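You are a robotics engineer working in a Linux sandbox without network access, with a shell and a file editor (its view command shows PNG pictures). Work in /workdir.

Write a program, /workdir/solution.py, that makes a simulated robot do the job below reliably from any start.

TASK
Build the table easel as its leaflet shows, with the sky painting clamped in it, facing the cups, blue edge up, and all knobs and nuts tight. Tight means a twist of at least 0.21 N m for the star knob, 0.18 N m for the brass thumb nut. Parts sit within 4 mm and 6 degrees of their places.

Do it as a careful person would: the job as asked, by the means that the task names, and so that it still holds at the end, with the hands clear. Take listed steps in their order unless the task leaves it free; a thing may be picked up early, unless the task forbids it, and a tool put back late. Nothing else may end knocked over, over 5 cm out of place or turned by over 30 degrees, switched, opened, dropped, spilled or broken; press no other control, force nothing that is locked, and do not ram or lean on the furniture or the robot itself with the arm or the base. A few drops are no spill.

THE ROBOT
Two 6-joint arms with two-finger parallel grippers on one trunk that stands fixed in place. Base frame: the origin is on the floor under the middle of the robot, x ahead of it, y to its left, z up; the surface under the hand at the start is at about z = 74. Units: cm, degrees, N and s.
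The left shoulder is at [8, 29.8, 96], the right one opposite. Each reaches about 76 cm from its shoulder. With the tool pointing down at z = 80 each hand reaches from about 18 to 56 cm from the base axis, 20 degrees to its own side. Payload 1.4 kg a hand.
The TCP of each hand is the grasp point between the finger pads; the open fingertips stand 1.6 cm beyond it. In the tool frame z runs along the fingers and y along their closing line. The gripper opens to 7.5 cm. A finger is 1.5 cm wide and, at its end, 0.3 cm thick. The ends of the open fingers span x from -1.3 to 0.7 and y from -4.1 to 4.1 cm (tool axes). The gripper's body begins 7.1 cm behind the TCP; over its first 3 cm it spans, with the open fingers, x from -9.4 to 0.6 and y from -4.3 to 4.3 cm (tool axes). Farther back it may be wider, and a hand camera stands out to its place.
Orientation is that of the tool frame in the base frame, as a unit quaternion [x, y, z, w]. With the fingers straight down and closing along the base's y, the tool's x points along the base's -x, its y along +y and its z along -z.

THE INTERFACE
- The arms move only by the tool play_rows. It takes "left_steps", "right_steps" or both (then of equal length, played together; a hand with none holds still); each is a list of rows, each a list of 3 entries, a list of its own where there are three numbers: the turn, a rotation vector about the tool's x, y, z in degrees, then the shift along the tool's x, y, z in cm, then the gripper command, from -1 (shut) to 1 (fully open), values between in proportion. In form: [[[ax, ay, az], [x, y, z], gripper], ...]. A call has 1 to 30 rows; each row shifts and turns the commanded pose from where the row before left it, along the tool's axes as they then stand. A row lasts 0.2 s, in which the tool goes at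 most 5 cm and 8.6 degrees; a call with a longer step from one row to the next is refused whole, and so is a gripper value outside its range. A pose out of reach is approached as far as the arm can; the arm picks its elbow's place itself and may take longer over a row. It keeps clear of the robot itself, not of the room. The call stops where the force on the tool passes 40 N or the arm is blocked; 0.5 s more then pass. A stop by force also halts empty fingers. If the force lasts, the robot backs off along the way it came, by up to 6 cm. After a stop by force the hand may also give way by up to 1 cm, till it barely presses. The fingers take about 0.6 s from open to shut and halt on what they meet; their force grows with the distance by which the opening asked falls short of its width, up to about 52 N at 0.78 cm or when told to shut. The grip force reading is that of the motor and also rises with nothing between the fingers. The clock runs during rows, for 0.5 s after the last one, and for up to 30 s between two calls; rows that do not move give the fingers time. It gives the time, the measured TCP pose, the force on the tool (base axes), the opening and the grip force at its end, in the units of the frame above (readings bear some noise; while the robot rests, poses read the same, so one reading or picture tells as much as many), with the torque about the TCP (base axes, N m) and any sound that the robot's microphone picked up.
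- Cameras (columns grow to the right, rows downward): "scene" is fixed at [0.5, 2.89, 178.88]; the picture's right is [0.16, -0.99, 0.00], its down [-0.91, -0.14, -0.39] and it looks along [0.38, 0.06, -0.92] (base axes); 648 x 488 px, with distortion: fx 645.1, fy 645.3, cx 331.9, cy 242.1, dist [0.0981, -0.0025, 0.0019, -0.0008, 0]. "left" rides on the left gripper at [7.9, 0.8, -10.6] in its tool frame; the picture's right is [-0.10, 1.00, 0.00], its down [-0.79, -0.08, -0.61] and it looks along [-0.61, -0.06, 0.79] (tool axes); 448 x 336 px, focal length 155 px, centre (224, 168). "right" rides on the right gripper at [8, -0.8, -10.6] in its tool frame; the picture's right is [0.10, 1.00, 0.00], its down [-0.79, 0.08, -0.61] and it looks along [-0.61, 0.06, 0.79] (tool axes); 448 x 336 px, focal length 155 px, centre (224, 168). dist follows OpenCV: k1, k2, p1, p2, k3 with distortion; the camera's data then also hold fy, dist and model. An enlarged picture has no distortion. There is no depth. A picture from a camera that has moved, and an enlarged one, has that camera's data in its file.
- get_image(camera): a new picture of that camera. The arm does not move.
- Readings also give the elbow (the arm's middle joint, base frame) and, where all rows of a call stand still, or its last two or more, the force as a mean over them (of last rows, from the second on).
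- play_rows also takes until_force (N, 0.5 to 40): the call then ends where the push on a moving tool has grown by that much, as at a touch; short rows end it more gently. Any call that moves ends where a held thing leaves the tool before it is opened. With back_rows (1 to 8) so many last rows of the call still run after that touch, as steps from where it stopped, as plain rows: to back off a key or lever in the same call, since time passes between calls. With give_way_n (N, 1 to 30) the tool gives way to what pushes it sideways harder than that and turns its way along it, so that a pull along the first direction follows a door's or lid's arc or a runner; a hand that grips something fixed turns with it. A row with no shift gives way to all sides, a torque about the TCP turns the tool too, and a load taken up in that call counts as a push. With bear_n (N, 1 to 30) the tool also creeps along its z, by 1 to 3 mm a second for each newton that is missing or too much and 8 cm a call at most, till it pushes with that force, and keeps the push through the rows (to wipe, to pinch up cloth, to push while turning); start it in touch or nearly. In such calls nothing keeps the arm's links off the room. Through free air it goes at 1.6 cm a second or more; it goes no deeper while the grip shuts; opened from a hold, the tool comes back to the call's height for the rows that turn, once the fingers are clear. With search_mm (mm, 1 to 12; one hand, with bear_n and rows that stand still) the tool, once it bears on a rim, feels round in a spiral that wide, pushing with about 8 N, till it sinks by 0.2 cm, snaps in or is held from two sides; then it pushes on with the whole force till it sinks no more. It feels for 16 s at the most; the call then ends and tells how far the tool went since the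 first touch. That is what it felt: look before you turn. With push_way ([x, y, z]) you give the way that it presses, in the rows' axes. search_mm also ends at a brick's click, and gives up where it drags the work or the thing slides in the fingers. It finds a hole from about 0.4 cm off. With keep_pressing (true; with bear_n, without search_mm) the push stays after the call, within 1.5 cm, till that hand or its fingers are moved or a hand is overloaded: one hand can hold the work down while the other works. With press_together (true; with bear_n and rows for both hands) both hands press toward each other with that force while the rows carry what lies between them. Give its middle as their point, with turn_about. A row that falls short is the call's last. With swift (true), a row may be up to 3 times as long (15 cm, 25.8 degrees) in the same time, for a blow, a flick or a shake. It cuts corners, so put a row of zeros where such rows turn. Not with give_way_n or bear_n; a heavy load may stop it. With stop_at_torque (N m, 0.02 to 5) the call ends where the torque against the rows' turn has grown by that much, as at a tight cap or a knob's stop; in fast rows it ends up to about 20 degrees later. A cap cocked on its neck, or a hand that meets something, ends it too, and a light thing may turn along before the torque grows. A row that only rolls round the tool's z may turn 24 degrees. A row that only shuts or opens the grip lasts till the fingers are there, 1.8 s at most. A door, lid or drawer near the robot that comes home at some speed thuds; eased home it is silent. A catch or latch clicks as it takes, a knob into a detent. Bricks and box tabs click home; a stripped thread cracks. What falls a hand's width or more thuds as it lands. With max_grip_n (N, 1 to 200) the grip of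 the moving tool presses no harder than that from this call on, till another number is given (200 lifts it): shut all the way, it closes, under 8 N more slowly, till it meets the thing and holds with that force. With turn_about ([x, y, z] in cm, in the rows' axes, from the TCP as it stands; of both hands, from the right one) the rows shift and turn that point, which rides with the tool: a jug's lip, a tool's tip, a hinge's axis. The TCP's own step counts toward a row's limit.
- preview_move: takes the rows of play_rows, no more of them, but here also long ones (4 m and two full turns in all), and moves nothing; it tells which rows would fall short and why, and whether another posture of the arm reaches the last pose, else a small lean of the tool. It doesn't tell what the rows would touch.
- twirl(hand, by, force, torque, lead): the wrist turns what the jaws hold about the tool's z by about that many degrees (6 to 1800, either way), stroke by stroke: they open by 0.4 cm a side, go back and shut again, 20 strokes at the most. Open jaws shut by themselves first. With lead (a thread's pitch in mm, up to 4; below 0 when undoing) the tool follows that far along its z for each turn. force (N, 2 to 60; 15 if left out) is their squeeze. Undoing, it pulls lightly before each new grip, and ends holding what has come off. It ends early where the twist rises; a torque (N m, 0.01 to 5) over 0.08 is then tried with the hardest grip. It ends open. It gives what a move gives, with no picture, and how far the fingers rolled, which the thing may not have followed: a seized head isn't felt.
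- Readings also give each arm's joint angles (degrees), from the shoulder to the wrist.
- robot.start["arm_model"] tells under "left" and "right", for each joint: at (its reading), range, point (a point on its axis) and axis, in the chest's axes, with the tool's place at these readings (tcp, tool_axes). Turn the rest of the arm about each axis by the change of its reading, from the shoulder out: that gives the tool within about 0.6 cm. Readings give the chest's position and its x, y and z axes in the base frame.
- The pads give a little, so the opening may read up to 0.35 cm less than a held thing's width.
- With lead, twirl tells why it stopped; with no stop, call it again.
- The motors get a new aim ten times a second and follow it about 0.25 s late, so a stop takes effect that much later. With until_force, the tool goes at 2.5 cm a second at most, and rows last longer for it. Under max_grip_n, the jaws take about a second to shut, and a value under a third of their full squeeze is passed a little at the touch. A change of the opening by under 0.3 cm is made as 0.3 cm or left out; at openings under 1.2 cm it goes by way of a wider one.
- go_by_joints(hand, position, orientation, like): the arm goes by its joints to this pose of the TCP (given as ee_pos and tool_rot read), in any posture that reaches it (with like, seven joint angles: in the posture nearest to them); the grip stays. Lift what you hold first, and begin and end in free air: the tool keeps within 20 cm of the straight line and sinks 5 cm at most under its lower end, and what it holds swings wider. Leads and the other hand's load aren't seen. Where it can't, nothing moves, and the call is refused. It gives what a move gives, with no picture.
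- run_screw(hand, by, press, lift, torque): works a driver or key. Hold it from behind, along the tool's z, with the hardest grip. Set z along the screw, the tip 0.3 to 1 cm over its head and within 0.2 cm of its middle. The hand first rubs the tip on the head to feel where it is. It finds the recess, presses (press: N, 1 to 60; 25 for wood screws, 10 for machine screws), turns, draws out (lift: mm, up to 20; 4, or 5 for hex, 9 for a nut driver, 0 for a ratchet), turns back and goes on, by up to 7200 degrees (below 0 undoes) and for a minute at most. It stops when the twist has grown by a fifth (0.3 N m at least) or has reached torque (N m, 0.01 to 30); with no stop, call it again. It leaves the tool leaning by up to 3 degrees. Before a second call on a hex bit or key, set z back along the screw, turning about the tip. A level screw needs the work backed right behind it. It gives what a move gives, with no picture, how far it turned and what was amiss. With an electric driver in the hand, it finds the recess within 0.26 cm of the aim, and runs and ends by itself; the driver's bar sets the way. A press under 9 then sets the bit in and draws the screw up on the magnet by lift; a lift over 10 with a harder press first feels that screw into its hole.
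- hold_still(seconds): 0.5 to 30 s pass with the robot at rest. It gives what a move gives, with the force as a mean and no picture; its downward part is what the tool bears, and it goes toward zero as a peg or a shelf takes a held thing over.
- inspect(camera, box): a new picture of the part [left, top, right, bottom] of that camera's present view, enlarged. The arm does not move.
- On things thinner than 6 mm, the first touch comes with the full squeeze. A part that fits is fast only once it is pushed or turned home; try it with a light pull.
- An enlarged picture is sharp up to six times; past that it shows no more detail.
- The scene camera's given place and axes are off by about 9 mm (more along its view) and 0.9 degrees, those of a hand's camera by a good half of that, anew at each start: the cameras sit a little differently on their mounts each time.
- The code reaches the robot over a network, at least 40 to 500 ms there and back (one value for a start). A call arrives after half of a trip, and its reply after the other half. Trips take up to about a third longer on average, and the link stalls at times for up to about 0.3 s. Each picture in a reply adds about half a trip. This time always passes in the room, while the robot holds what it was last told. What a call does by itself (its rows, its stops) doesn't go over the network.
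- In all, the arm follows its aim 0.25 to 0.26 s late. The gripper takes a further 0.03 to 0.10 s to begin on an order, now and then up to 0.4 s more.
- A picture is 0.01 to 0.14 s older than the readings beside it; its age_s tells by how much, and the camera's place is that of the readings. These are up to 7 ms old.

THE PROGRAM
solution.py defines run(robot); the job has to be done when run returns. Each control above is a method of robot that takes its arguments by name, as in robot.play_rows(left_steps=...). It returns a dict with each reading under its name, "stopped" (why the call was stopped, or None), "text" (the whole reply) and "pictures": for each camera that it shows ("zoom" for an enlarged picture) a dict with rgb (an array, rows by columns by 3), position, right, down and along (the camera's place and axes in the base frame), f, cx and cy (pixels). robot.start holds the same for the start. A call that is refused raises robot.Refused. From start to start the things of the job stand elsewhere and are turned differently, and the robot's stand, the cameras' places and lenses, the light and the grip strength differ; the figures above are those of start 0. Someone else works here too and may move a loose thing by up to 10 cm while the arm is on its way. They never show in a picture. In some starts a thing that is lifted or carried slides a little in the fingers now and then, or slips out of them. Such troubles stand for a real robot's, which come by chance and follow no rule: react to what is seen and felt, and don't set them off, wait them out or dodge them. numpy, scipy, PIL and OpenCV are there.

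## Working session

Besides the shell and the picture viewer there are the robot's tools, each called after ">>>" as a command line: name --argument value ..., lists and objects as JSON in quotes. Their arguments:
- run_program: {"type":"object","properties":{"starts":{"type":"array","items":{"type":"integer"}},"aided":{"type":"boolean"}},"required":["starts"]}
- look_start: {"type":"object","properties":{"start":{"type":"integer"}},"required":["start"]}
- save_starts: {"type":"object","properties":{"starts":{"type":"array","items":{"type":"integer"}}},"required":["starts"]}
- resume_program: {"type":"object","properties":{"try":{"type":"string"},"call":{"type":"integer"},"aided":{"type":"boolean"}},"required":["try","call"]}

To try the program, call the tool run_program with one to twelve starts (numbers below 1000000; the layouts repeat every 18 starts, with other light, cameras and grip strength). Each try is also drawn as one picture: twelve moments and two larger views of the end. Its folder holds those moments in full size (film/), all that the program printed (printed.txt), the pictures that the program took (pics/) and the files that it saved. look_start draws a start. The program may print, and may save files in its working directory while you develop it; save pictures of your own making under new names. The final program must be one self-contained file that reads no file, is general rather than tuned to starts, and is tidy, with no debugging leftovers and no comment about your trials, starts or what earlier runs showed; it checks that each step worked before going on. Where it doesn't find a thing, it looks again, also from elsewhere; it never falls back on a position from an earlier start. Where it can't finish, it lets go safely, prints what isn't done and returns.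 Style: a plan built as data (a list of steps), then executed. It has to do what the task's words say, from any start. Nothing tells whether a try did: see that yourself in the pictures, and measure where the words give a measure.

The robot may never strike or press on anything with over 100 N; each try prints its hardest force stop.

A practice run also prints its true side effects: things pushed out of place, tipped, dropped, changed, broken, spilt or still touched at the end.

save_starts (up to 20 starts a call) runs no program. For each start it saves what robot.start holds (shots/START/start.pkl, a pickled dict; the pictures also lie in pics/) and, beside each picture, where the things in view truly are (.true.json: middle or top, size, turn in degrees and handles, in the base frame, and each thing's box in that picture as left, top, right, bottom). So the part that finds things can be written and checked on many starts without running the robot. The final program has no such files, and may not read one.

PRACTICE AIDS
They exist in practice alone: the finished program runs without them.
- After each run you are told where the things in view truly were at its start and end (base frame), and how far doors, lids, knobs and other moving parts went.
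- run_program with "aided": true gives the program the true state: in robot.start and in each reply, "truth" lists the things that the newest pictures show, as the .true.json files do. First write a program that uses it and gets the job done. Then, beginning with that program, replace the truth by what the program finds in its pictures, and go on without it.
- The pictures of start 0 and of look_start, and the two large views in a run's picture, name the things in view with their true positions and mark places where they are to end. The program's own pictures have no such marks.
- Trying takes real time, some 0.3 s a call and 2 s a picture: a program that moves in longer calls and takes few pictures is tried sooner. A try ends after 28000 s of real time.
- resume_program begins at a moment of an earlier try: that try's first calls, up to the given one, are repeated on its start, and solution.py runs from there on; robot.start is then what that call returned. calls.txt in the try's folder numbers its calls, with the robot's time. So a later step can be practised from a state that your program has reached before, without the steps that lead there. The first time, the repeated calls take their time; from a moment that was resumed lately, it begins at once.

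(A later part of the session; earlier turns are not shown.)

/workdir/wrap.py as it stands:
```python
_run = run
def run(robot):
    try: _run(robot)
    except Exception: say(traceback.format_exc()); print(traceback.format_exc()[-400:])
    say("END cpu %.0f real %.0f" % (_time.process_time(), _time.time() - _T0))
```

>>> run_program --starts '[110,112,114,118]' --aided true

```text
start 110: the program ran to its end; ended at 769 s after 436 calls; force stops 0; side effects: easel knob0 is still touched; picture: runs/040_start110/film.png
truly, at the start (base frame, cm): easel base middle [44.5, 22.2, 77.5], turned -91.0 degrees; foot beam middle [26.3, 21.4, 75.8], turned -94.0 degrees; easel upright middle [40.3, 38.5, 74.9], turned -94.0 degrees; ledge peg middle [57.5, 7.1, 76.4], turned 39.0 degrees; dipper cup middle [25.8, -13.2, 75.7], turned 82.0 degrees; easel upright middle [41.9, 44.4, 74.9], turned -90.0 degrees; ledge peg middle [51.3, 2.8, 76.4], turned -161.0 degrees; dipper cup middle [35.4, -10.2, 75.7], turned -131.0 degrees; canvas ledge middle [37.3, 52.0, 76.0], turned -9.0 degrees; sky painting middle [53.1, -9.9, 81.3], turned -89.0 degrees; top clamp middle [43.2, -2.8, 75.1], turned -89.0 degrees; head rail middle [27.4, 0.0, 74.6], turned -103.0 degrees; star knob middle [33.9, -0.5, 74.7], turned -124.0 degrees; brass thumb nut middle [33.7, 9.2, 74.7], turned 99.0 degrees; star knob middle [64.1, 9.0, 74.7], turned -125.0 degrees; brass thumb nut middle [55.6, 17.4, 74.7], turned -173.0 degrees
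truly, at the end (base frame, cm): easel base middle [45.0, 22.8, 77.5], turned -93.0 degrees; foot beam middle [48.8, 22.6, 77.8], turned -93.0 degrees; easel upright middle [40.3, 38.5, 74.9], turned -94.0 degrees; ledge peg middle [57.5, 7.1, 76.4], turned 39.0 degrees; dipper cup middle [25.8, -13.2, 75.7], turned 82.0 degrees; easel upright middle [41.9, 44.4, 74.9], turned -90.0 degrees; ledge peg middle [51.3, 2.8, 76.4], turned -161.0 degrees; dipper cup middle [35.4, -10.2, 75.7], turned -131.0 degrees; canvas ledge middle [37.3, 52.0, 76.0], turned -9.0 degrees; sky painting middle [53.1, -9.9, 81.3], turned -89.0 degrees; top clamp middle [43.2, -2.8, 75.1], turned -89.0 degrees; head rail middle [27.4, 0.0, 74.6], turned -103.0 degrees; star knob middle [49.5, 32.3, 82.3], turned -4.0 degrees; brass thumb nut middle [33.7, 9.2, 74.7], turned 99.0 degrees; star knob middle [64.1, 9.0, 74.7], turned -125.0 degrees; brass thumb nut middle [55.6, 17.4, 74.7], turned -173.0 degrees
done

start 112: the program ran to its end; ended at 758 s after 373 calls; force stops 0; side effects: easel knob0 is still touched; picture: runs/040_start112/film.png
truly, at the start (base frame, cm): easel base middle [39.1, 7.6, 77.5], turned -91.0 degrees; foot beam middle [21.8, 4.6, 75.8], turned -89.0 degrees; easel upright middle [34.6, 23.4, 74.9], turned -90.0 degrees; ledge peg middle [58.9, 28.8, 76.4], turned 20.0 degrees; dipper cup middle [24.5, -35.3, 75.7], turned 3.0 degrees; easel upright middle [38.5, 29.0, 74.9], turned -98.0 degrees; ledge peg middle [27.2, 15.0, 76.4], turned -2.0 degrees; dipper cup middle [44.6, -25.1, 75.7], turned -1.0 degrees; canvas ledge middle [36.7, 38.2, 76.0], turned 11.0 degrees; sky painting middle [54.4, -23.8, 81.3], turned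 -59.0 degrees; top clamp middle [37.9, -12.8, 75.1], turned -1.0 degrees; head rail middle [28.8, 2.9, 74.6], turned 88.0 degrees; star knob middle [36.2, -35.1, 74.7], turned 32.0 degrees; brass thumb nut middle [49.0, -8.9, 74.7], turned -91.0 degrees; star knob middle [55.4, -0.7, 74.7], turned 16.0 degrees; brass thumb nut middle [55.7, 21.9, 74.7], turned 21.0 degrees
truly, at the end (base frame, cm): easel base middle [37.6, 8.3, 77.5], turned -78.0 degrees; foot beam middle [41.2, 9.1, 77.8], turned -78.0 degrees; easel upright middle [34.6, 23.6, 74.9], turned -89.0 degrees; ledge peg middle [58.9, 28.8, 76.4], turned 20.0 degrees; dipper cup middle [24.5, -35.3, 75.7], turned 3.0 degrees; easel upright middle [38.5, 29.0, 74.9], turned -98.0 degrees; ledge peg middle [27.2, 15.0, 76.4], turned -2.0 degrees; dipper cup middle [44.6, -25.1, 75.7], turned -1.0 degrees; canvas ledge middle [36.7, 38.2, 76.0], turned 11.0 degrees; sky painting middle [54.4, -23.8, 81.3], turned -59.0 degrees; top clamp middle [37.9, -12.8, 75.1], turned -1.0 degrees; head rail middle [28.4, 2.9, 74.6], turned 93.0 degrees; star knob middle [41.2, 16.0, 83.7], turned -167.0 degrees; brass thumb nut middle [49.0, -8.9, 74.7], turned -91.0 degrees; star knob middle [55.4, -0.7, 74.7], turned 16.0 degrees; brass thumb nut middle [55.7, 21.9, 74.7], turned 21.0 degrees
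Not done: ('bench', 'left knob') the left hand was stopped

start 114: the program ran to its end; ended at 261 s after 124 calls; force stops 0; side effects: easel knob1 is still touched; picture: runs/040_start114/film.png
truly, at the start (base frame, cm): easel base middle [39.9, 11.4, 77.5], turned -89.0 degrees; foot beam middle [22.5, 9.7, 75.8], turned -88.0 degrees; easel upright middle [37.3, 28.6, 74.9], turned -91.0 degrees; ledge peg middle [25.4, 24.9, 76.4], turned -160.0 degrees; dipper cup middle [29.6, -8.6, 75.7], turned 128.0 degrees; easel upright middle [36.6, 34.1, 74.9], turned -91.0 degrees; ledge peg middle [62.1, 13.6, 76.4], turned -77.0 degrees; dipper cup middle [39.2, -26.2, 75.7], turned 37.0 degrees; canvas ledge middle [42.9, 40.7, 76.0], turned -176.0 degrees; sky painting middle [46.4, -17.2, 81.3], turned -87.0 degrees; top clamp middle [59.1, -4.1, 75.1], turned -88.0 degrees; head rail middle [23.2, -12.5, 74.6], turned -95.0 degrees; star knob middle [51.5, 3.2, 74.7], turned 88.0 degrees; brass thumb nut middle [57.4, 14.1, 74.7], turned -124.0 degrees; star knob middle [28.6, 1.7, 74.7], turned -105.0 degrees; brass thumb nut middle [36.6, -16.6, 74.7], turned 77.0 degrees
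truly, at the end (base frame, cm): easel base middle [39.6, 11.3, 77.5], turned -86.0 degrees; foot beam middle [43.3, 11.6, 77.8], turned -86.0 degrees; easel upright middle [37.3, 28.6, 74.9], turned -91.0 degrees; ledge peg middle [25.4, 24.9, 76.4], turned -160.0 degrees; easel upright middle [36.6, 34.1, 74.9], turned -91.0 degrees; ledge peg middle [62.1, 13.6, 76.4], turned -77.0 degrees; dipper cup middle [39.2, -26.2, 75.7], turned 37.0 degrees; canvas ledge middle [42.9, 40.7, 76.0], turned -176.0 degrees; sky painting middle [46.4, -17.2, 81.3], turned -87.0 degrees; top clamp middle [59.1, -4.1, 75.1], turned -88.0 degrees; brass thumb nut middle [57.4, 14.1, 74.7], turned -124.0 degrees; star knob middle [45.3, 19.1, 83.9], turned -54.0 degrees; brass thumb nut middle [36.6, -16.6, 74.7], turned 77.0 degrees; peg block middle [51.5, 18.5, 74.9], turned -90.0 degrees; easel leaflet middle [75.7, 24.6, 87.3], turned -92.0 degrees; long stretcher bar middle [22.5, -69.0, 75.7], turned 90.0 degrees
Not done: ('bench', 'left knob') the left hand was stopped

start 118: the program ran to its end; ended at 936 s after 439 calls; force stops 0; side effects: easel knob0 is still touched; picture: runs/040_start118/film.png
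truly, at the start (base frame, cm): easel base middle [38.5, 2.7, 77.5], turned 92.0 degrees; foot beam middle [22.7, 5.9, 75.8], turned -100.0 degrees; easel upright middle [38.3, 22.1, 74.9], turned -84.0 degrees; ledge peg middle [37.3, 42.3, 76.4], turned 21.0 degrees; dipper cup middle [25.3, -28.6, 75.7], turned -157.0 degrees; easel upright middle [36.3, 27.9, 74.9], turned -89.0 degrees; ledge peg middle [57.6, 12.7, 76.4], turned -80.0 degrees; dipper cup middle [35.1, -32.1, 75.7], turned -5.0 degrees; canvas ledge middle [30.5, 35.3, 76.0], turned 2.0 degrees; sky painting middle [52.5, -23.7, 81.3], turned -53.0 degrees; top clamp middle [38.9, -19.9, 75.1], turned -76.0 degrees; head rail middle [23.1, -16.4, 74.6], turned -97.0 degrees; star knob middle [29.2, -14.6, 74.7], turned -88.0 degrees; brass thumb nut middle [50.2, -5.3, 74.7], turned -151.0 degrees; star knob middle [52.6, 0.5, 74.7], turned -137.0 degrees; brass thumb nut middle [55.8, 24.4, 74.7], turned 86.0 degrees
truly, at the end (base frame, cm): easel base middle [37.4, 3.5, 77.5], turned 86.0 degrees; foot beam middle [33.8, 3.7, 77.8], turned -94.0 degrees; easel upright middle [38.3, 22.1, 74.9], turned -84.0 degrees; ledge peg middle [37.3, 42.3, 76.4], turned 21.0 degrees; dipper cup middle [25.3, -28.6, 75.7], turned -157.0 degrees; easel upright middle [36.3, 27.9, 74.9], turned -89.0 degrees; ledge peg middle [57.6, 12.7, 76.4], turned -80.0 degrees; dipper cup middle [35.1, -32.1, 75.7], turned -5.0 degrees; canvas ledge middle [30.5, 35.3, 76.0], turned 2.0 degrees; sky painting middle [52.5, -23.7, 81.3], turned -53.0 degrees; top clamp middle [38.9, -19.9, 75.1], turned -76.0 degrees; head rail middle [23.1, -16.4, 74.6], turned -97.0 degrees; star knob middle [33.0, -6.2,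 82.5], turned -92.0 degrees; brass thumb nut middle [50.2, -5.3, 74.7], turned -151.0 degrees; star knob middle [52.6, 0.5, 74.7], turned -137.0 degrees; brass thumb nut middle [55.8, 24.4, 74.7], turned 86.0 degrees
done
```

```bash
cd /workdir; for d in runs/040*; do echo $d; grep "GRASP\|TROUBLE\|Error\|choose knob" $d/log.txt | cut -c1-100; grep BENCH $d/log.txt | sed 's/\[(\[.*//' | awk '{$1="";$2="";$3=""; print}' | sed 's/  */ /g' | cut -c1-90 | awk '{printf "%s", ($1==0? "\n" $0 : " | " $1 " " ($0 ~ /IN/ ? "IN" : "--"))}'; echo; done
```

```text
runs/040_start110
 160 #63 GRASP 0
 160 #63 choose knob 0.4 left 0

 0 bias [-0.01 -0.09] -- [-0.07 -0.28 1.46] [[48.6, 32.0, 82.1]] [[48.7, 32.0, 81.8]] | 1 -- | 2 -- | 3 --
 0 bias [-0.07 0.12] IN [ 0. -0.01 0.85] [[48.3, 32.0, 82.1]] [[48.4, 32.1, 81.1]] | 1 -- | 2 IN | 3 --
 0 bias [-0.08 -0.07] IN [ 0. -0. 0.86] [[48.8, 32.0, 82.1]] [[48.7, 32.3, 81.1]] | 1 -- | 2 -- | 3 --
 0 bias [ 0.07 -0.04] IN [0.01 0.01 0.84] [[48.8, 32.4, 82.1]] [[48.7, 32.3, 81.1]] | 1 -- | 2 -- | 3 --
 0 bias [-0.03 -0.04] IN [0.01 0.02 0.83] [[48.8, 32.3, 82.0]] [[48.7, 32.4, 81.1]] | 1 -- | 2 -- | 3 --
 0 bias [ 0.01 -0.05] IN [0.01 0.02 0.85] [[48.8, 32.4, 82.2]] [[48.7, 32.4, 81.1]] | 1 -- | 2 -- | 3 IN
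 0 bias [0.07 0.03] IN [0.02 0.01 0.77] [[49.1, 32.4, 82.2]] [[49.0, 32.4, 81.1]] | 1 -- | 2 -- | 3 IN
 0 bias [ 0.06 -0.05] -- [ 0.13 -0.48 1.46] [[49.2, 32.6, 82.1]] [[49.7, 32.6, 81.7]] | 1 -- | 2 -- | 3 --
runs/040_start112
 269 #105 GRASP 1
 311 #127 choose knob 0.8 left 0
 758 #373 TROUBLE bench the left hand was stopped

 0 bias [ 0.09 -0.01] IN [0.24 0.01 0.69] [[42.8, 17.7, 82.4]] [[42.9, 17.6, 81.2]] | 1 -- | 2 -- | 3 IN
 0 bias [-0.12 -0.07] -- [0.01 0. 1.23] [[42.4, 17.7, 82.4]] [[42.5, 17.7, 81.7]] | 1 -- | 2 IN | 3 IN
 0 bias [ 0.07 -0.08] -- [ 0.23 -0.18 1.26] [[42.2, 17.7, 82.4]] [[42.3, 17.6, 81.7]] | 1 -- | 2 IN | 3 IN
 0 bias [0.04 0.07] IN [0.26 0.03 0.65] [[41.6, 17.7, 82.2]] [[41.8, 17.7, 81.1]] | 1 IN | 2 IN | 3 IN
 0 bias [ 0.04 -0.03] IN [ 0.22 -0.02 0.78] [[40.3, 18.8, 82.2]] [[40.6, 18.7, 81.2]] | 1 -- | 2 IN | 3 --
runs/040_start114
 158 #63 GRASP 2
 158 #63 choose knob 1.6 left 0
 260 #124 TROUBLE bench the left hand was stopped

 0 bias [ 0.09 -0.01] IN [ 0.09 -0.01 0.73] [[43.4, 21.5, 82.2]] [[43.4, 21.5, 81.1]] | 1 IN | 2 --
runs/040_start118
 185 #55 GRASP 3
 185 #55 choose knob 2.4 left 0

 0 bias [-0.07 -0.05] IN [0.29 0.03 1.01] [[35.0, -7.0, 82.2]] [[35.1, -7.3, 81.4]] | 1 -- | 2 -- | 3 --
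 0 bias [0.04 0.13] -- [0.72 0.25 1.38] [[35.2, -7.0, 82.2]] [[35.5, -7.5, 81.8]] | 1 -- | 2 IN | 3 IN
 0 bias [-0.1 0.01] -- [ 0.35 -0.02 1.07] [[34.2, -6.5, 82.2]] [[34.4, -6.9, 81.5]] | 1 -- | 2 IN | 3 --
 0 bias [ 0.02 -0.08] IN [ 0.38 -0.07 0.87] [[33.6, -6.3, 82.5]] [[33.7, -6.6, 81.3]] | 1 -- | 2 -- | 3 --
 0 bias [-0.05 -0.01] IN [ 0.35 -0.08 0.84] [[33.5, -6.3, 82.3]] [[33.6, -6.5, 81.2]] | 1 -- | 2 IN | 3 --
 0 bias [-0.03 -0.05] -- [ 0.3 -0.03 1.05] [[33.6, -6.1, 82.3]] [[33.6, -6.4, 81.4]] | 1 IN | 2 IN | 3 --
 0 bias [ 0.07 -0.02] IN [ 0.34 -0.08 0.9 ] [[33.5, -6.2, 82.3]] [[33.5, -6.5, 81.3]] | 1 IN | 2 -- | 3 IN
 0 bias [ 0.01 -0.08] -- [0.96 0.08 1.41] [[32.9, -6.0, 82.2]] [[33.4, -6.7, 81.8]] | 1 -- | 2 IN | 3 IN
```

```bash
cd /workdir; ls; wc -l src/*.py; cp -r src bak/src_1410; cat mk.sh; cat lg.sh
```

```text
__pycache__
all21.sh
allfake.sh
bak
bench1.py
bench2.py
bench3.py
dbg.py
dev.py
dimfit.py
dims.py
e1.py
e2.py
e3.py
e4.py
e5.py
e6.py
e7.py
e8.py
ed1.py
ed2.py
ed3.py
ed4.py
ed5.py
ed6.py
ed7.py
ed8.py
ent.py
exp1.py
exp2.py
exp3.py
exp4.py
exp5.py
exp6.py
exp7.py
exp8.py
exp9.py
exp_collect.py
exp_fing.py
exp_plat.py
exp_shape.py
exp_zoom.py
fake.py
lg.sh
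mk.sh
mont.py
pics
replay.py
runs
shots
solution.py
src
start0
sub.py
surv.py
t1.py
t10.py
t11.py
t12.py
t13.py
t14.py
t15.py
t16.py
t17.py
t18.py
t19.py
t2.py
t20.py
t21.py
t22.py
t23.py
t24.py
t25.py
t26.py
t27.py
t28.py
t29.py
t3.py
t30.py
t31.py
t32.py
t33.py
t34.py
t35.py
t36.py
t37.py
t38.py
t39.py
t4.py
t5.py
t6.py
t7.py
t8.py
t9.py
tmp
top.py
tr.py
wrap.py
   160 src/a_geom.py
   142 src/b_shape.py
    86 src/c_parts.py
   228 src/d_view.py
   170 src/e_arm.py
    76 src/f_plan.py
   185 src/g_find.py
   274 src/h_shop.py
   135 src/i_scout.py
   168 src/j_grasp.py
   306 src/k_carry.py
   393 src/l_build.py
    51 src/z_run.py
  2374 total
#!/bin/bash
cd /workdir; { cat src/[a-y]_*.py dbg.py src/z_run.py; echo; echo "$1"; cat wrap.py; } > solution.py; python -m py_compile solution.py
#!/bin/bash
# lg.sh [run] [pattern to drop] : the log of a run, without plays and studies
d=$(ls -d /workdir/runs/${1:-*}* | tail -1); grep -vE "  (${2:-play|study})" $d/log.txt | cut -c1-${W:-200}
```

```bash
cd /workdir; cat src/l_build.py src/z_run.py
```

```text
# ---------------------------------------------------------------- putting the easel together

# A seat: the part's pose in the base's axes, the way out, how far out the part first meets its mate, how far it is
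# pushed at the first try, how far out it stays till it is screwed down, and the uprights that it hangs on.
Seat = collections.namedtuple("Seat", "kind pose way depth bite rest posts")
FOOT = BOARD + BEAM - SOCKET
PEG_Z = FOOT + CROSS_HOLE
LEDGE_Z = PEG_Z + 0.7
CANVAS_Z = LEDGE_Z + LEDGE
CLAMP_Z = CANVAS_Z + 12.3
RAIL_Z = FOOT + POST_TOP
TIP_Z = FOOT + POST_TIP
SEATS = {"foot beam": Seat("beam", shift(0, STUD_Y, BOARD), Z, STUD_TOP - BOARD, 0.8, 0, ()),
         "ledge": Seat("ledge", shift(0, STUD_Y - LEDGE_Y, LEDGE_Z), Z, TIP_Z - LEDGE_Z, 3.6, 0, (-1, 1)),
         "painting": Seat("painting", shift(0, STUD_Y - 1.85, CANVAS_Z), Z, 1.8, 0.8, 0, (-1, 1)),
         "top clamp": Seat("clamp", shift(0, STUD_Y - CLAMP_Y, CLAMP_Z), Z, TIP_Z - CLAMP_Z, 4.0, 0, (-1, 1)),
         "head rail": Seat("rail", shift(0, STUD_Y, RAIL_Z), Z, TIP_Z - RAIL_Z, 0.8, 0, (-1, 1))}
for hand, sign in (("left", -1), ("right", 1)):
    SEATS |= {hand + " knob": Seat("knob", shift(sign * STUD_X, STUD_Y, BOARD + BEAM), Z, STUD_TOP - BOARD - BEAM, 0.95, 0.75, ()),
              hand + " upright": Seat("upright", shift(sign * POST_X, STUD_Y, FOOT), Z, SOCKET, 0.8, 0, ()),
              hand + " peg": Seat("peg", shift(sign * POST_X, STUD_Y + PEG_SHANK - 0.9, PEG_Z) @ turn(X, 90), -Y, PEG_SHANK, 0.8, 0, (sign,)),
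              hand + " nut": Seat("nut", shift(sign * POST_X, STUD_Y, RAIL_Z + 1.2), Z, TIP_Z - RAIL_Z - 1.2, 0.6, 0.6, (sign,)),
              hand + " cup": Seat("cup", shift(sign * WELL_X, WELL_Y, BOARD - WELL_DEPTH), Z, WELL_DEPTH, 0.8, 0, ())}
TRIALS = np.array([(0, 0), (0, 0)] + [(r * math.cos(a), r * math.sin(a)) for r, first in ((0.11, 0), (0.2, 30))
                                      for a in np.radians(first + np.array([270, 90, 330, 150, 210, 30]))])
MOUTH = {"knob": 3.0, "nut": 2.5, "peg": 2.5, "upright": 3.0, "cup": 3.5}
WIGGLES = {"peg": (0.25, 0.15, 0), "upright": (0.05, 0.05, 1.5)}
SINKS = {"upright": 2.0}
WATCHED = ("upright", "peg", "cup")
PRESS = {"ledge": [(x, -2.3, 3.97) for x in (0, -3, 3)], "clamp": [(0, CLAMP_Y, 2.3)], "cup": [apply(T, (2.1, 0, 3.4)) for T in ROUND[::2]]}
HOPELESS = 80.0
SWAYING = ("upright", "peg", "ledge", "painting", "clamp", "rail", "nut")


def way_in(seat, base):
    """The offsets through which a part comes to its seat."""
    return np.array([shift(*(base[:3, :3] @ seat.way * out)) for out in np.linspace(seat.depth + 1.2, seat.rest, 3 + int(seat.depth / 5))])


class Builder(Carrier):
    """Sets the parts into their seats."""

    def __init__(self, robot):
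        super().__init__(robot)
        self.posts, self.seated = {}, {}

    def site(self, seat, out=0.0):
        """Where the seat's part belongs when it is this far out of its seat, going by how the uprights truly stand."""
        T = shift(*(seat.way * out)) @ seat.pose
        height = min(T[2, 3] - FOOT, POST_TIP)
        posts = [(k, self.posts[k]) for k in seat.posts if k in self.posts]
        if posts:
            off = np.array([apply(post.local, (0, 0, height)) - (k * POST_X, STUD_Y, FOOT + height) for k, post in posts])
            yaw = math.degrees((off[1, 1] - off[0, 1]) / (2 * POST_X)) if len(off) == 2 else wrap(heading(posts[0][1].local), 180)
            T = shift(*off.mean(0)) @ turn(Z, yaw, (np.mean(seat.posts) * POST_X, STUD_Y, 0)) @ T
        return self.base.T @ T

    def out_of(self, seat, part):
        return float((inv(self.base.T)[:3, :3] @ (part.T - self.site(seat))[:3, 3]) @ seat.way)

    def puts(self, seat, obstacles):
        return options(self.arms, seat.kind, self.site(seat), way_in(seat, self.base.T), obstacles)

    def jolt(self, size=1.0):
        """The easel may have slid, and its uprights swayed with all that they bear, under a touch."""
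        self.doubt.widen(self.base, size * LYING * (1.5, 0.4, 0.4))
        sway, size = {}, min(size, 1)
        for thing in self.seated.values():
            if thing.kind in SWAYING:
                height, post = thing.local[2, 3] - FOOT, thing.kind == "upright"
                sway[thing] = size * math.radians(0.7) * np.array([(1, 0), (0, post), (0, 0), (0, height), (-height, 0), (0, 0)])
                own = play((0.5, 0.5, 0.3)) * (0.3 if "top clamp" in self.seated else 1) if post else play((0.6, 0.3, 0.2), 0.03)
                self.doubt.widen(thing, size * own)
        self.doubt.widen_together(sway)

    # -- making room

    def fitting(self, seats):
        """For each seat, the tool poses of each grasp (in the base's axes) with which the hand has room on the easel."""
        ghosts, fits = [ghost(thing.kind, inv(self.base.T) @ thing.T) for thing in self.things if self.base in thing.chain()], []
        for seat in seats:
            handling, fit = HANDLING[seat.kind], {}
            for held in handling.grasps:
                points, pad = self.arms[0].outline(held.opening)
                runs = way_in(seat, np.eye(4)) @ seat.pose @ handling.turns[:, None] @ held.pose
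                fit[held] = runs[[clearance(np.vstack([apply(T, points) for T in run]), ghosts, np.tile(pad, len(run)), -0.6) > 0
                                  for run in runs]][:, [0, -1]]
            fits.append({held: runs for held, runs in fit.items() if len(runs)})
            ghosts.append(ghost(seat.kind, seat.pose))
        return fits

    def plan_place(self, seats):
        """The pick and put that stand the easel best for the work that is left, and the loose parts in the way there."""
        parts = {kind: iter(self.loose(kind)) for kind in HANDLING}
        parts = [next(parts[seat.kind]) for seat in seats]
        picks = [self.picks(part, parts + self.fixtures) for part in parts]
        here, holds = self.base.T, self.picks(self.base, self.fixed_things())
        spots = np.array([on_table(x, y, yaw) for x in range(32, 45, 2) for y in range(-8, 27, 2) for yaw in range(-130, -49, 10)])
        spots = np.r_[[here], spots[self.free_spots(self.base, spots, self.fixtures, 1.5)]]
        crowd = np.array([~self.free_spots(self.base, spots, [part], 1.5) for part in parts]).T & (np.arange(len(spots)) > 0)[:, None]
        moves = 5 + crowd @ [RELAY[part.kind] + 30 * (not found) for part, found in zip(parts, picks)]
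        totals = moves + 2 * np.min([np.full(len(spots), np.inf)] + [ease(*key, "base", spots, LIFT)[:, 0] for key in holds], 0)
        totals[0] = moves[0] = 0
        far = 1.5 * np.maximum(0, spots[:, 0, 3] - 41)
        totals, moves = totals + far, moves + far

        def fetching(seat, key, found, ghosts=()):
            free = key in found and (not ghosts or found[key].room(ghosts) > 0.5)
            handed_over = seat.kind in ("ledge", "upright") and not any(arm is key[0] for arm, _ in found)
            return key[1].cost + min(found[key].cost if free else math.inf, RELAY[seat.kind] + 20 * handed_over)

        for seat, found, fit in zip(seats, picks, self.fitting(seats)):
            totals += np.min([np.full(len(spots), HOPELESS)] + [fetching(seat, (arm, held), found) + strain(arm, spots[:, None, None] @ runs).min(1)
                                                                for arm in self.arms for held, runs in fit.items()], 0)
        best = (math.inf, (None, None), [])
        for _ in range(25):
            k = totals.argmin()
            if totals[k] > best[0] - 3:
                break
            blockers = list(itertools.compress(parts, crowd[k]))
            others = [part for part in parts if part not in blockers]
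            cost, *move = best_pair(holds, options(self.arms, "base", spots[k], LIFT, others + self.fixtures)) if k else (0, None, None)
            cost += moves[k]
            ghosts = [ghost(thing.kind, spots[k] @ inv(here) @ thing.T) for thing in self.things if self.base in thing.chain()]
            each = []
            for seat, part, found in zip(seats, parts, picks):
                if cost < best[0]:
                    others = [other for other in others if other is not part]
                    puts = options(self.arms, seat.kind, spots[k] @ seat.pose, way_in(seat, spots[k]), others + ghosts + self.fixtures)
                    each.append(min([HOPELESS] + [put.cost + fetching(seat, key, found, ghosts) for key, put in puts.items()]))
                    cost += each[-1]
                    ghosts.append(ghost(seat.kind, spots[k] @ seat.pose))
            note("place", fmt(spots[k]), round(totals[k], 1), round(cost, 1), np.round(each, 1), [part.kind for part in blockers])
            if cost < best[0] and all(self.plan_stow(part, move, spots[k])[0] for part in blockers):
                best = (cost, move, blockers)
            totals[np.r_[k == 0, np.abs(spots[1:] - spots[k])[:, :2].max(1) @ (10, 0, 0, 1) < 3]] = np.inf
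        return best[1:]

    def gather(self):
        """Bring the parts that lie under the stand or too far off to where a hand can take them."""
        for part in self.parts:
            for _ in range(8):
                farther = Body(part.kind, part.shape, shift(0.7 * (part.T[0, 3] > MIDWAY and not is_small(part))) @ part.T)
                if part.parent or self.picks(farther, self.fixtures) or not self.free_up(part):
                    break

    def face_easel(self, names):
        """Stand the easel where the hands can get at these seats."""
        move, blockers = self.plan_place([SEATS[name] for name in names])
        for part in blockers:
            pick, put = self.plan_stow(part, move, move[1].pose)
            if pick is None:
                raise Trouble("the %s can't be moved out of the easel's way" % part.kind)
            self.shift_part(part, pick, put)
        if move[0]:
            self.shift_part(self.base, *move)

    def lay_ready(self, names):
        """Lay out afresh those parts that could not go straight from where they lie into these seats."""
        parts, ghosts, used, spared = {kind: iter(self.loose(kind)) for kind in HANDLING}, [], [], []
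        for seat in (SEATS[name] for name in names):
            part = next(parts[seat.kind])
            then = self.fixed_things(used + [part]) + ghosts
            puts = self.puts(seat, then)
            direct = best_pair(self.picks(part, then), puts)[0]
            if direct > RELAY[seat.kind]:
                cost, pick, put = self.plan_relay(part, puts, self.fixed_things(), then, spared)
                note("relay", seat.kind, round(direct, 1), round(cost, 1))
                if cost + RELAY[seat.kind] - 2 < direct:
                    self.shift_part(part, pick, put)
            spared += [option for option in best_pair(self.picks(part, then), puts)[1:] if option]
            ghosts.append(ghost(seat.kind, self.site(seat)))
            used.append(part)

    def fetch(self, seat):
        """Take hold of a part in a way that will serve at the seat; returns the hold that it is to have there."""
        for _ in range(8):
            parts = [arm.load for arm in self.arms if arm.load] or self.loose(seat.kind)
            now, puts = self.fixed_things(), {part: self.puts(seat, self.fixed_things([part])) for part in parts}
            cost, pick, put, part = min((best_pair(self.picks(part, now), puts[part]) + (part,) for part in parts), key=lambda item: item[0])
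            if pick:
                note("choose", seat.kind, round(cost, 1), pick.arm.side, HANDLING[seat.kind].grasps.index(pick.grasp))
                self.pick(part, pick)
                return put
            _, pick, put, part = min((self.plan_relay(part, puts[part], now, now) + (part,) for part in parts), key=lambda item: item[0])
            if pick:
                self.shift_part(part, pick, put)
            elif not (puts[part] and not self.picks(part, now) and self.free_up(part)
                      or self.make_way(part, lambda others: best_pair(self.picks(part, others), self.puts(seat, others))[1:], None)):
                break
        raise Trouble("no hand can bring the %s to its seat" % seat.kind)

    # -- fitting

    def insert(self, arm, seat, spin):
        """Bring the held part to its seat, find the way in and push it on till it may be let go."""
        part, wiggle = arm.load, WIGGLES.get(seat.kind)

        def goal(out):
            return self.site(seat, out) @ shift(*trial) @ spin

        def look(jolt=0.0):
            self.jolt(jolt)
            self.doubt.widen(part, jolt * play((0, 6 if seat.kind == "cup" else 1, 0), 0.02))
            mouth = box_corners(*both(MOUTH.get(seat.kind, 4.0), self.site(seat, seat.depth)[:3, 3]))
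            near = seat.kind in MOUTH and self.other(arm).watching
            self.look(arm, mouth if seat.kind in MOUTH else None, self.base, afar=mouth if near else np.r_[mouth, reach_of(part, 1.5)])
            note("seen", round(self.out_of(seat, part), 2), fmt(inv(goal(0)) @ part.T), fmt(self.base.T))
            return self.out_of(seat, part)

        def enter():
            self.close_in(arm, lambda: goal(seat.depth + 0.35) @ inv(part.local), look, 0.1)
            self.feed(arm, goal, seat.depth + 0.35, inside, *((26, wiggle) if wiggle else (10 + int(3 * seat.bite),)))
            note("entry", trial, inside, self.out_of(seat, part), fmt(inv(goal(0)) @ part.T))
            deep = look(1.0) < max(inside, seat.rest) + (0.45 if wiggle else 0.3)
            return deep and np.linalg.norm((inv(self.site(seat)) @ part.T)[:2, 3]) < (0.55 if is_small(part) else 0.8)

        def back_out(far):
            far = max(0, seat.depth + far - self.out_of(seat, part))
            self.glide(arm, shift(*(self.base.T[:3, :3] @ seat.way * far)) @ arm.tool.T, 0.6)

        trial, inside = TRIALS[0], seat.depth - seat.bite
        # A foot that is held up slides away from the shoulder, so it is set down a little short of its socket.
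        short = 0.14 * (seat.kind == "upright") * unit(apply(inv(self.site(seat)), shoulder(arm.side))[:2])
        self.park(self.other(arm))
        self.travel(arm, goal(seat.depth + 1.2) @ inv(part.local))
        if seat.kind in WATCHED:
            self.watch(arm, self.site(seat, seat.depth)[:3, 3])
        look(0.3)
        try:
            if gap_between(part.T, goal(seat.depth + 1.2))[0] > 0.6:
                self.close_in(arm, lambda: goal(seat.depth + 1.2) @ inv(part.local), look, 0.3, 1)
            for trial in TRIALS + short:
                if enter():
                    break
                back_out(0.6)
                if not self.other(arm).watching:
                    self.watch(arm, self.site(seat, seat.depth)[:3, 3])
            else:
                raise Trouble("the %s does not go in" % part.kind)
        except Trouble:
            if arm.load:
                back_out(1.5)
            raise
        trial, out, stalls = TRIALS[0], self.out_of(seat, part), 0
        seen, last = out, SINKS.get(seat.kind, seat.rest)
        while out > last + 0.2 and stalls < (8 if seat.kind == "peg" else 3):
            stop = out - 1.3 if out > last + 1.6 else last - 0.2
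            self.feed(arm, goal, out, stop, *((24, np.multiply(0.7, wiggle)) if wiggle else (8,)))
            note("down", round(stop, 2), fmt(inv(goal(0)) @ part.T))
            stalled = self.out_of(seat, part) > max(stop, last) + 0.45
            out, stalls = stop, stalls + (stalled or stop < last)
            if stalled or stop < last or stop < seen - 5 or seat.kind == "peg":
                out = seen = look(0.5)
                if stop < last and out < last + {"peg": 0.2, "clamp": 0.95, "upright": 0.5}.get(seat.kind, 0.35):
                    break

    def mount(self, name):
        """Fetch a part and leave it in the named seat."""
        seat = SEATS[name]
        if name not in self.seated:
            put = self.fetch(seat)
            arm, part = put.arm, put.arm.load
            spin = min(HANDLING[seat.kind].turns, key=lambda T: gap_between(self.site(seat) @ T, put.pose)[1])
            self.insert(arm, seat, spin)
            if seat.kind == "upright":
                self.release(arm, self.base, self.site(seat) @ spin, play(1, 0.03))
                self.posts[np.sign(seat.pose[0, 3])] = part
            else:
                tilts = (4, 4, 0) if seat.kind == "cup" else (1.2, 0.5, 0.5)
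                self.release(arm, self.base, self.site(seat, self.out_of(seat, part)) @ spin, play(tilts, (0.08, 0.08, 0.2)))
            self.jolt(0.5)
            self.seated[name] = part
            self.withdraw(arm)
            views = self.look(arm, close_up(part), self.base, afar=reach_of(part, 3))
            note("seated", name, fmt(inv(self.site(seat) @ spin) @ part.T), self.confirmed(views, part), truths(self, seat.kind))
            if seat.kind == "upright" and not self.bottomed(arm, part):
                self.poke(part, [(0, 0, POST_TIP)], Z, 0.15)
        self.snug(seat, self.seated[name])

    def bottomed(self, arm, post):
        """Whether an upright's cross hole shows where it is when the foot stands on the socket's bottom."""
        hole = Body("hole", CROSS_RINGS, np.eye(4), post)
        share = self.supports([self.shoot(arm, reach_of(hole, 2))], [hole])[hole]
        note("hole", share)
        return share[0] > 0.35

    def poke(self, part, points, side, far):
        """Push a part on the easel at one of these points from the given side of the base; returns the arm that did it."""
        normal = self.base.T[:3, :3] @ side
        touch = best_touch(self.arms, apply(part.T, points), normal, [-far * normal], self.fixed_things([part]), part)
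        if touch is None:
            raise Trouble("no finger can get at the %s" % part.kind)
        self.touch(part, touch, normal, [-far * normal])
        return touch.arm

    def snug(self, seat, part):
        """See that a part which has been let go sits at the bottom of its seat, and coax it there if it doesn't."""
        points = np.array(PRESS.get(seat.kind, [(0, 0, part.shape.corners[:, 2].max())]))
        for trial in range(6):
            proud = (apply(inv(self.site(seat, seat.rest)) @ part.T, points) - points)[:, 2]
            if proud.max() < 0.27:
                return
            if seat.kind == "clamp" and trial % 3 != 2:
                arm = self.poke(self.seated["painting"], [(x, -0.9, z) for z in (9.5, 8) for x in (0, -4, 4)], -Y, 0.9 + 0.15 * trial)
            else:
                arm = self.poke(part, points[proud > 0.8 * proud.max()], seat.way, proud.max() + 0.15)
            self.doubt.widen(part, np.c_[0.3 * np.r_[0, 0, 0, seat.way], play((4, 4, 0)) * (seat.kind == "cup")])
            self.jolt()
            self.look(arm, close_up(part), self.base)
            note("snug", round(self.out_of(seat, part), 2), truths(self, seat.kind))
        raise Trouble("the %s does not sit in its place" % part.kind)

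    # -- screwing down

    def best_stroke(self, seat, part):
        """The arm, grasp and range of turn that serve best for turning a knob or nut on its stud."""
        best, obstacles, angles = (0, None), self.fixed_things([part]), np.arange(0, 360, 10)
        for arm, held in itertools.product(self.arms, HANDLING[part.kind].grasps):
            tools = np.array([[self.site(seat, out) @ turn(Z, angle) @ held.pose for out in (seat.rest + 2.2, 0.1)] for angle in angles])
            free = np.isfinite(strain(arm, tools))
            for k in np.flatnonzero(free):
                qs = np.array([arm.joints_for(T, 1) for T in tools[k]])
                free[k] = np.all(slack(qs) > (2, 7)) and arm.room(qs, held.opening, obstacles) > 0.1
            for first in range(len(angles)):
                n = len(list(itertools.takewhile(bool, np.roll(free, -first))))
                span = min(10 * (n - 1), 170)
                worth = span / (1 + 0.15 * held.cost) + n / 10
                if span >= 30 and worth > best[0]:
                    middle = angles[first] + 5 * (n - 1)
                    best = (worth, (arm, held, middle + span / 2, middle - span / 2))
        if best[1] is None:
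            raise Trouble("no hand can turn the %s" % part.kind)
        return best[1]

    def swing(self, arm, seat, G, outs, angles, degrees, **options):
        """Swing the tool, which is at G in a part's axes, about the seat's stud; tells whether it was stopped."""
        steps = np.linspace(0, 1, 2 + int(abs(angles[1] - angles[0]) / 10))
        aims = [self.reading_for(arm, self.site(seat, np.interp(s, (0, 0.15, 1), outs)) @ turn(Z, np.interp(s, (0, 1), angles)) @ G)
                for s in steps]
        return self.play(arm, paced([arm.aim] + aims, 3.0, degrees), swift=degrees > 8, **options)

    def tighten(self, name):
        """Screw a knob or nut down, stroke by stroke, till the twist has stopped the hand twice running."""
        seat, part = SEATS[name], self.seated[name]
        arm, held, start, end = self.best_stroke(seat, part)
        note("stroke", arm.side, fmt(held.pose), start, end)

        def ready(up=0.0):
            return self.site(seat, self.out_of(seat, part) + up) @ turn(Z, start) @ held.pose

        self.spread(arm, held.opening)
        self.travel(arm, ready(2.0))
        self.look(arm, reach_of(part, 2), self.base)
        self.close_in(arm, ready, lambda: self.look(arm, reach_of(part, 3), self.base, False), 0.15, 1)
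        stops, turned = 0, 0.0
        for _ in range(int(3600 / (start - end)) + 6):
            out, before = self.out_of(seat, part), heading(self.base.T)
            near = out < 0.2 or turned > 1650
            self.clasp(arm, part, held)
            press, drop = (0.3 if near else 0.0), (start - end) / 3200
            stopped = self.swing(arm, seat, held.pose, (out, out - press, out - press - drop), (start, end),
                                 3.0 if stops else 5.0 if near else 13.0, stop_at_torque=TWIST[seat.kind] + 0.1 * (not near))
            reached = end + wrap(heading(inv(self.site(seat)) @ part.T) - end - 120) + 120
            turned += start - reached
            out = max(0.0, out - (start - reached) / 3200)
            self.release(arm, self.base, self.site(seat, out), play(0, (0.02, 0.02, 0.06)))
            self.jolt(0.4)
            self.swing(arm, seat, held.pose, (out, out, out), (reached, start), 18.0)
            self.look(arm, reach_of(part, 3), self.base, False)
            dragged = wrap(before - heading(self.base.T))
            note("turned", round(turned), round(start - reached), "out %.2f" % self.out_of(seat, part), "dragged %.1f" % dragged,
                 stopped and stopped[:70], fmt(inv(ready()) @ arm.tool.T), fmt(self.base.T))
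            low = self.out_of(seat, part) < 0.25
            if low and (dragged > 5 or stopped and stops and start - reached < 35):
                note("tight", name, truths(self, seat.kind))
                return self.withdraw(arm)
            stops = stops + 1 if stopped and low else 0
            if gap_between(arm.tool.T, ready())[0] > 0.15:
                self.settle(arm, ready(), close=0.15)
        self.withdraw(arm)
        raise Trouble("the %s does not get tight" % name)

    # -- ending

    def stand_clear(self):
        for arm in self.arms:
            self.park(arm)


TWIST = {"knob": 0.27, "nut": 0.25}


# ---------------------------------------------------------------- the plan

UPPER_WORKS = ["right upright", "left upright", "right peg", "left peg", "ledge", "painting", "top clamp", "head rail",
               "left nut", "right nut", "left cup", "right cup"]
PLAN = [
    ("survey",),
    ("mount", "foot beam"),
    ("mount", "left knob"), ("tighten", "left knob"),
    ("mount", "right knob"), ("tighten", "right knob"),
    ("gather",), ("face_easel", UPPER_WORKS), ("gather",), ("lay_ready", UPPER_WORKS),
    ("mount", "right upright"), ("mount", "left upright"),
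    ("mount", "right peg"), ("mount", "left peg"),
    ("mount", "ledge"),
    ("mount", "painting"),
    ("mount", "top clamp"),
    ("mount", "head rail"),
    ("mount", "left nut"), ("tighten", "left nut"),
    ("mount", "right nut"), ("tighten", "right nut"),
    ("mount", "left cup"), ("mount", "right cup"),
    ("stand_clear",),
]
TRIES = 8


def attempt(builder, step):
    """Carry out one step of the plan, with some new tries; returns what kept it from being done, if anything."""
    trouble = None
    for _ in range(TRIES):
        try:
            if isinstance(trouble, Lost):
                builder.find_again(trouble.body)
            getattr(builder, step[0])(*step[1:])
            return None
        except (Trouble, builder.robot.Refused) as error:
            trouble = error
            note("TROUBLE", step[0], error)
    return trouble


def run(robot):
    builder = begin(robot)
    for k, step in enumerate(PLAN):
        if not checkpoint(builder, k, step):
            continue
        trouble = attempt(builder, step)
        if trouble:
            print("Not done:", step, trouble)
            return
    print("done")
```

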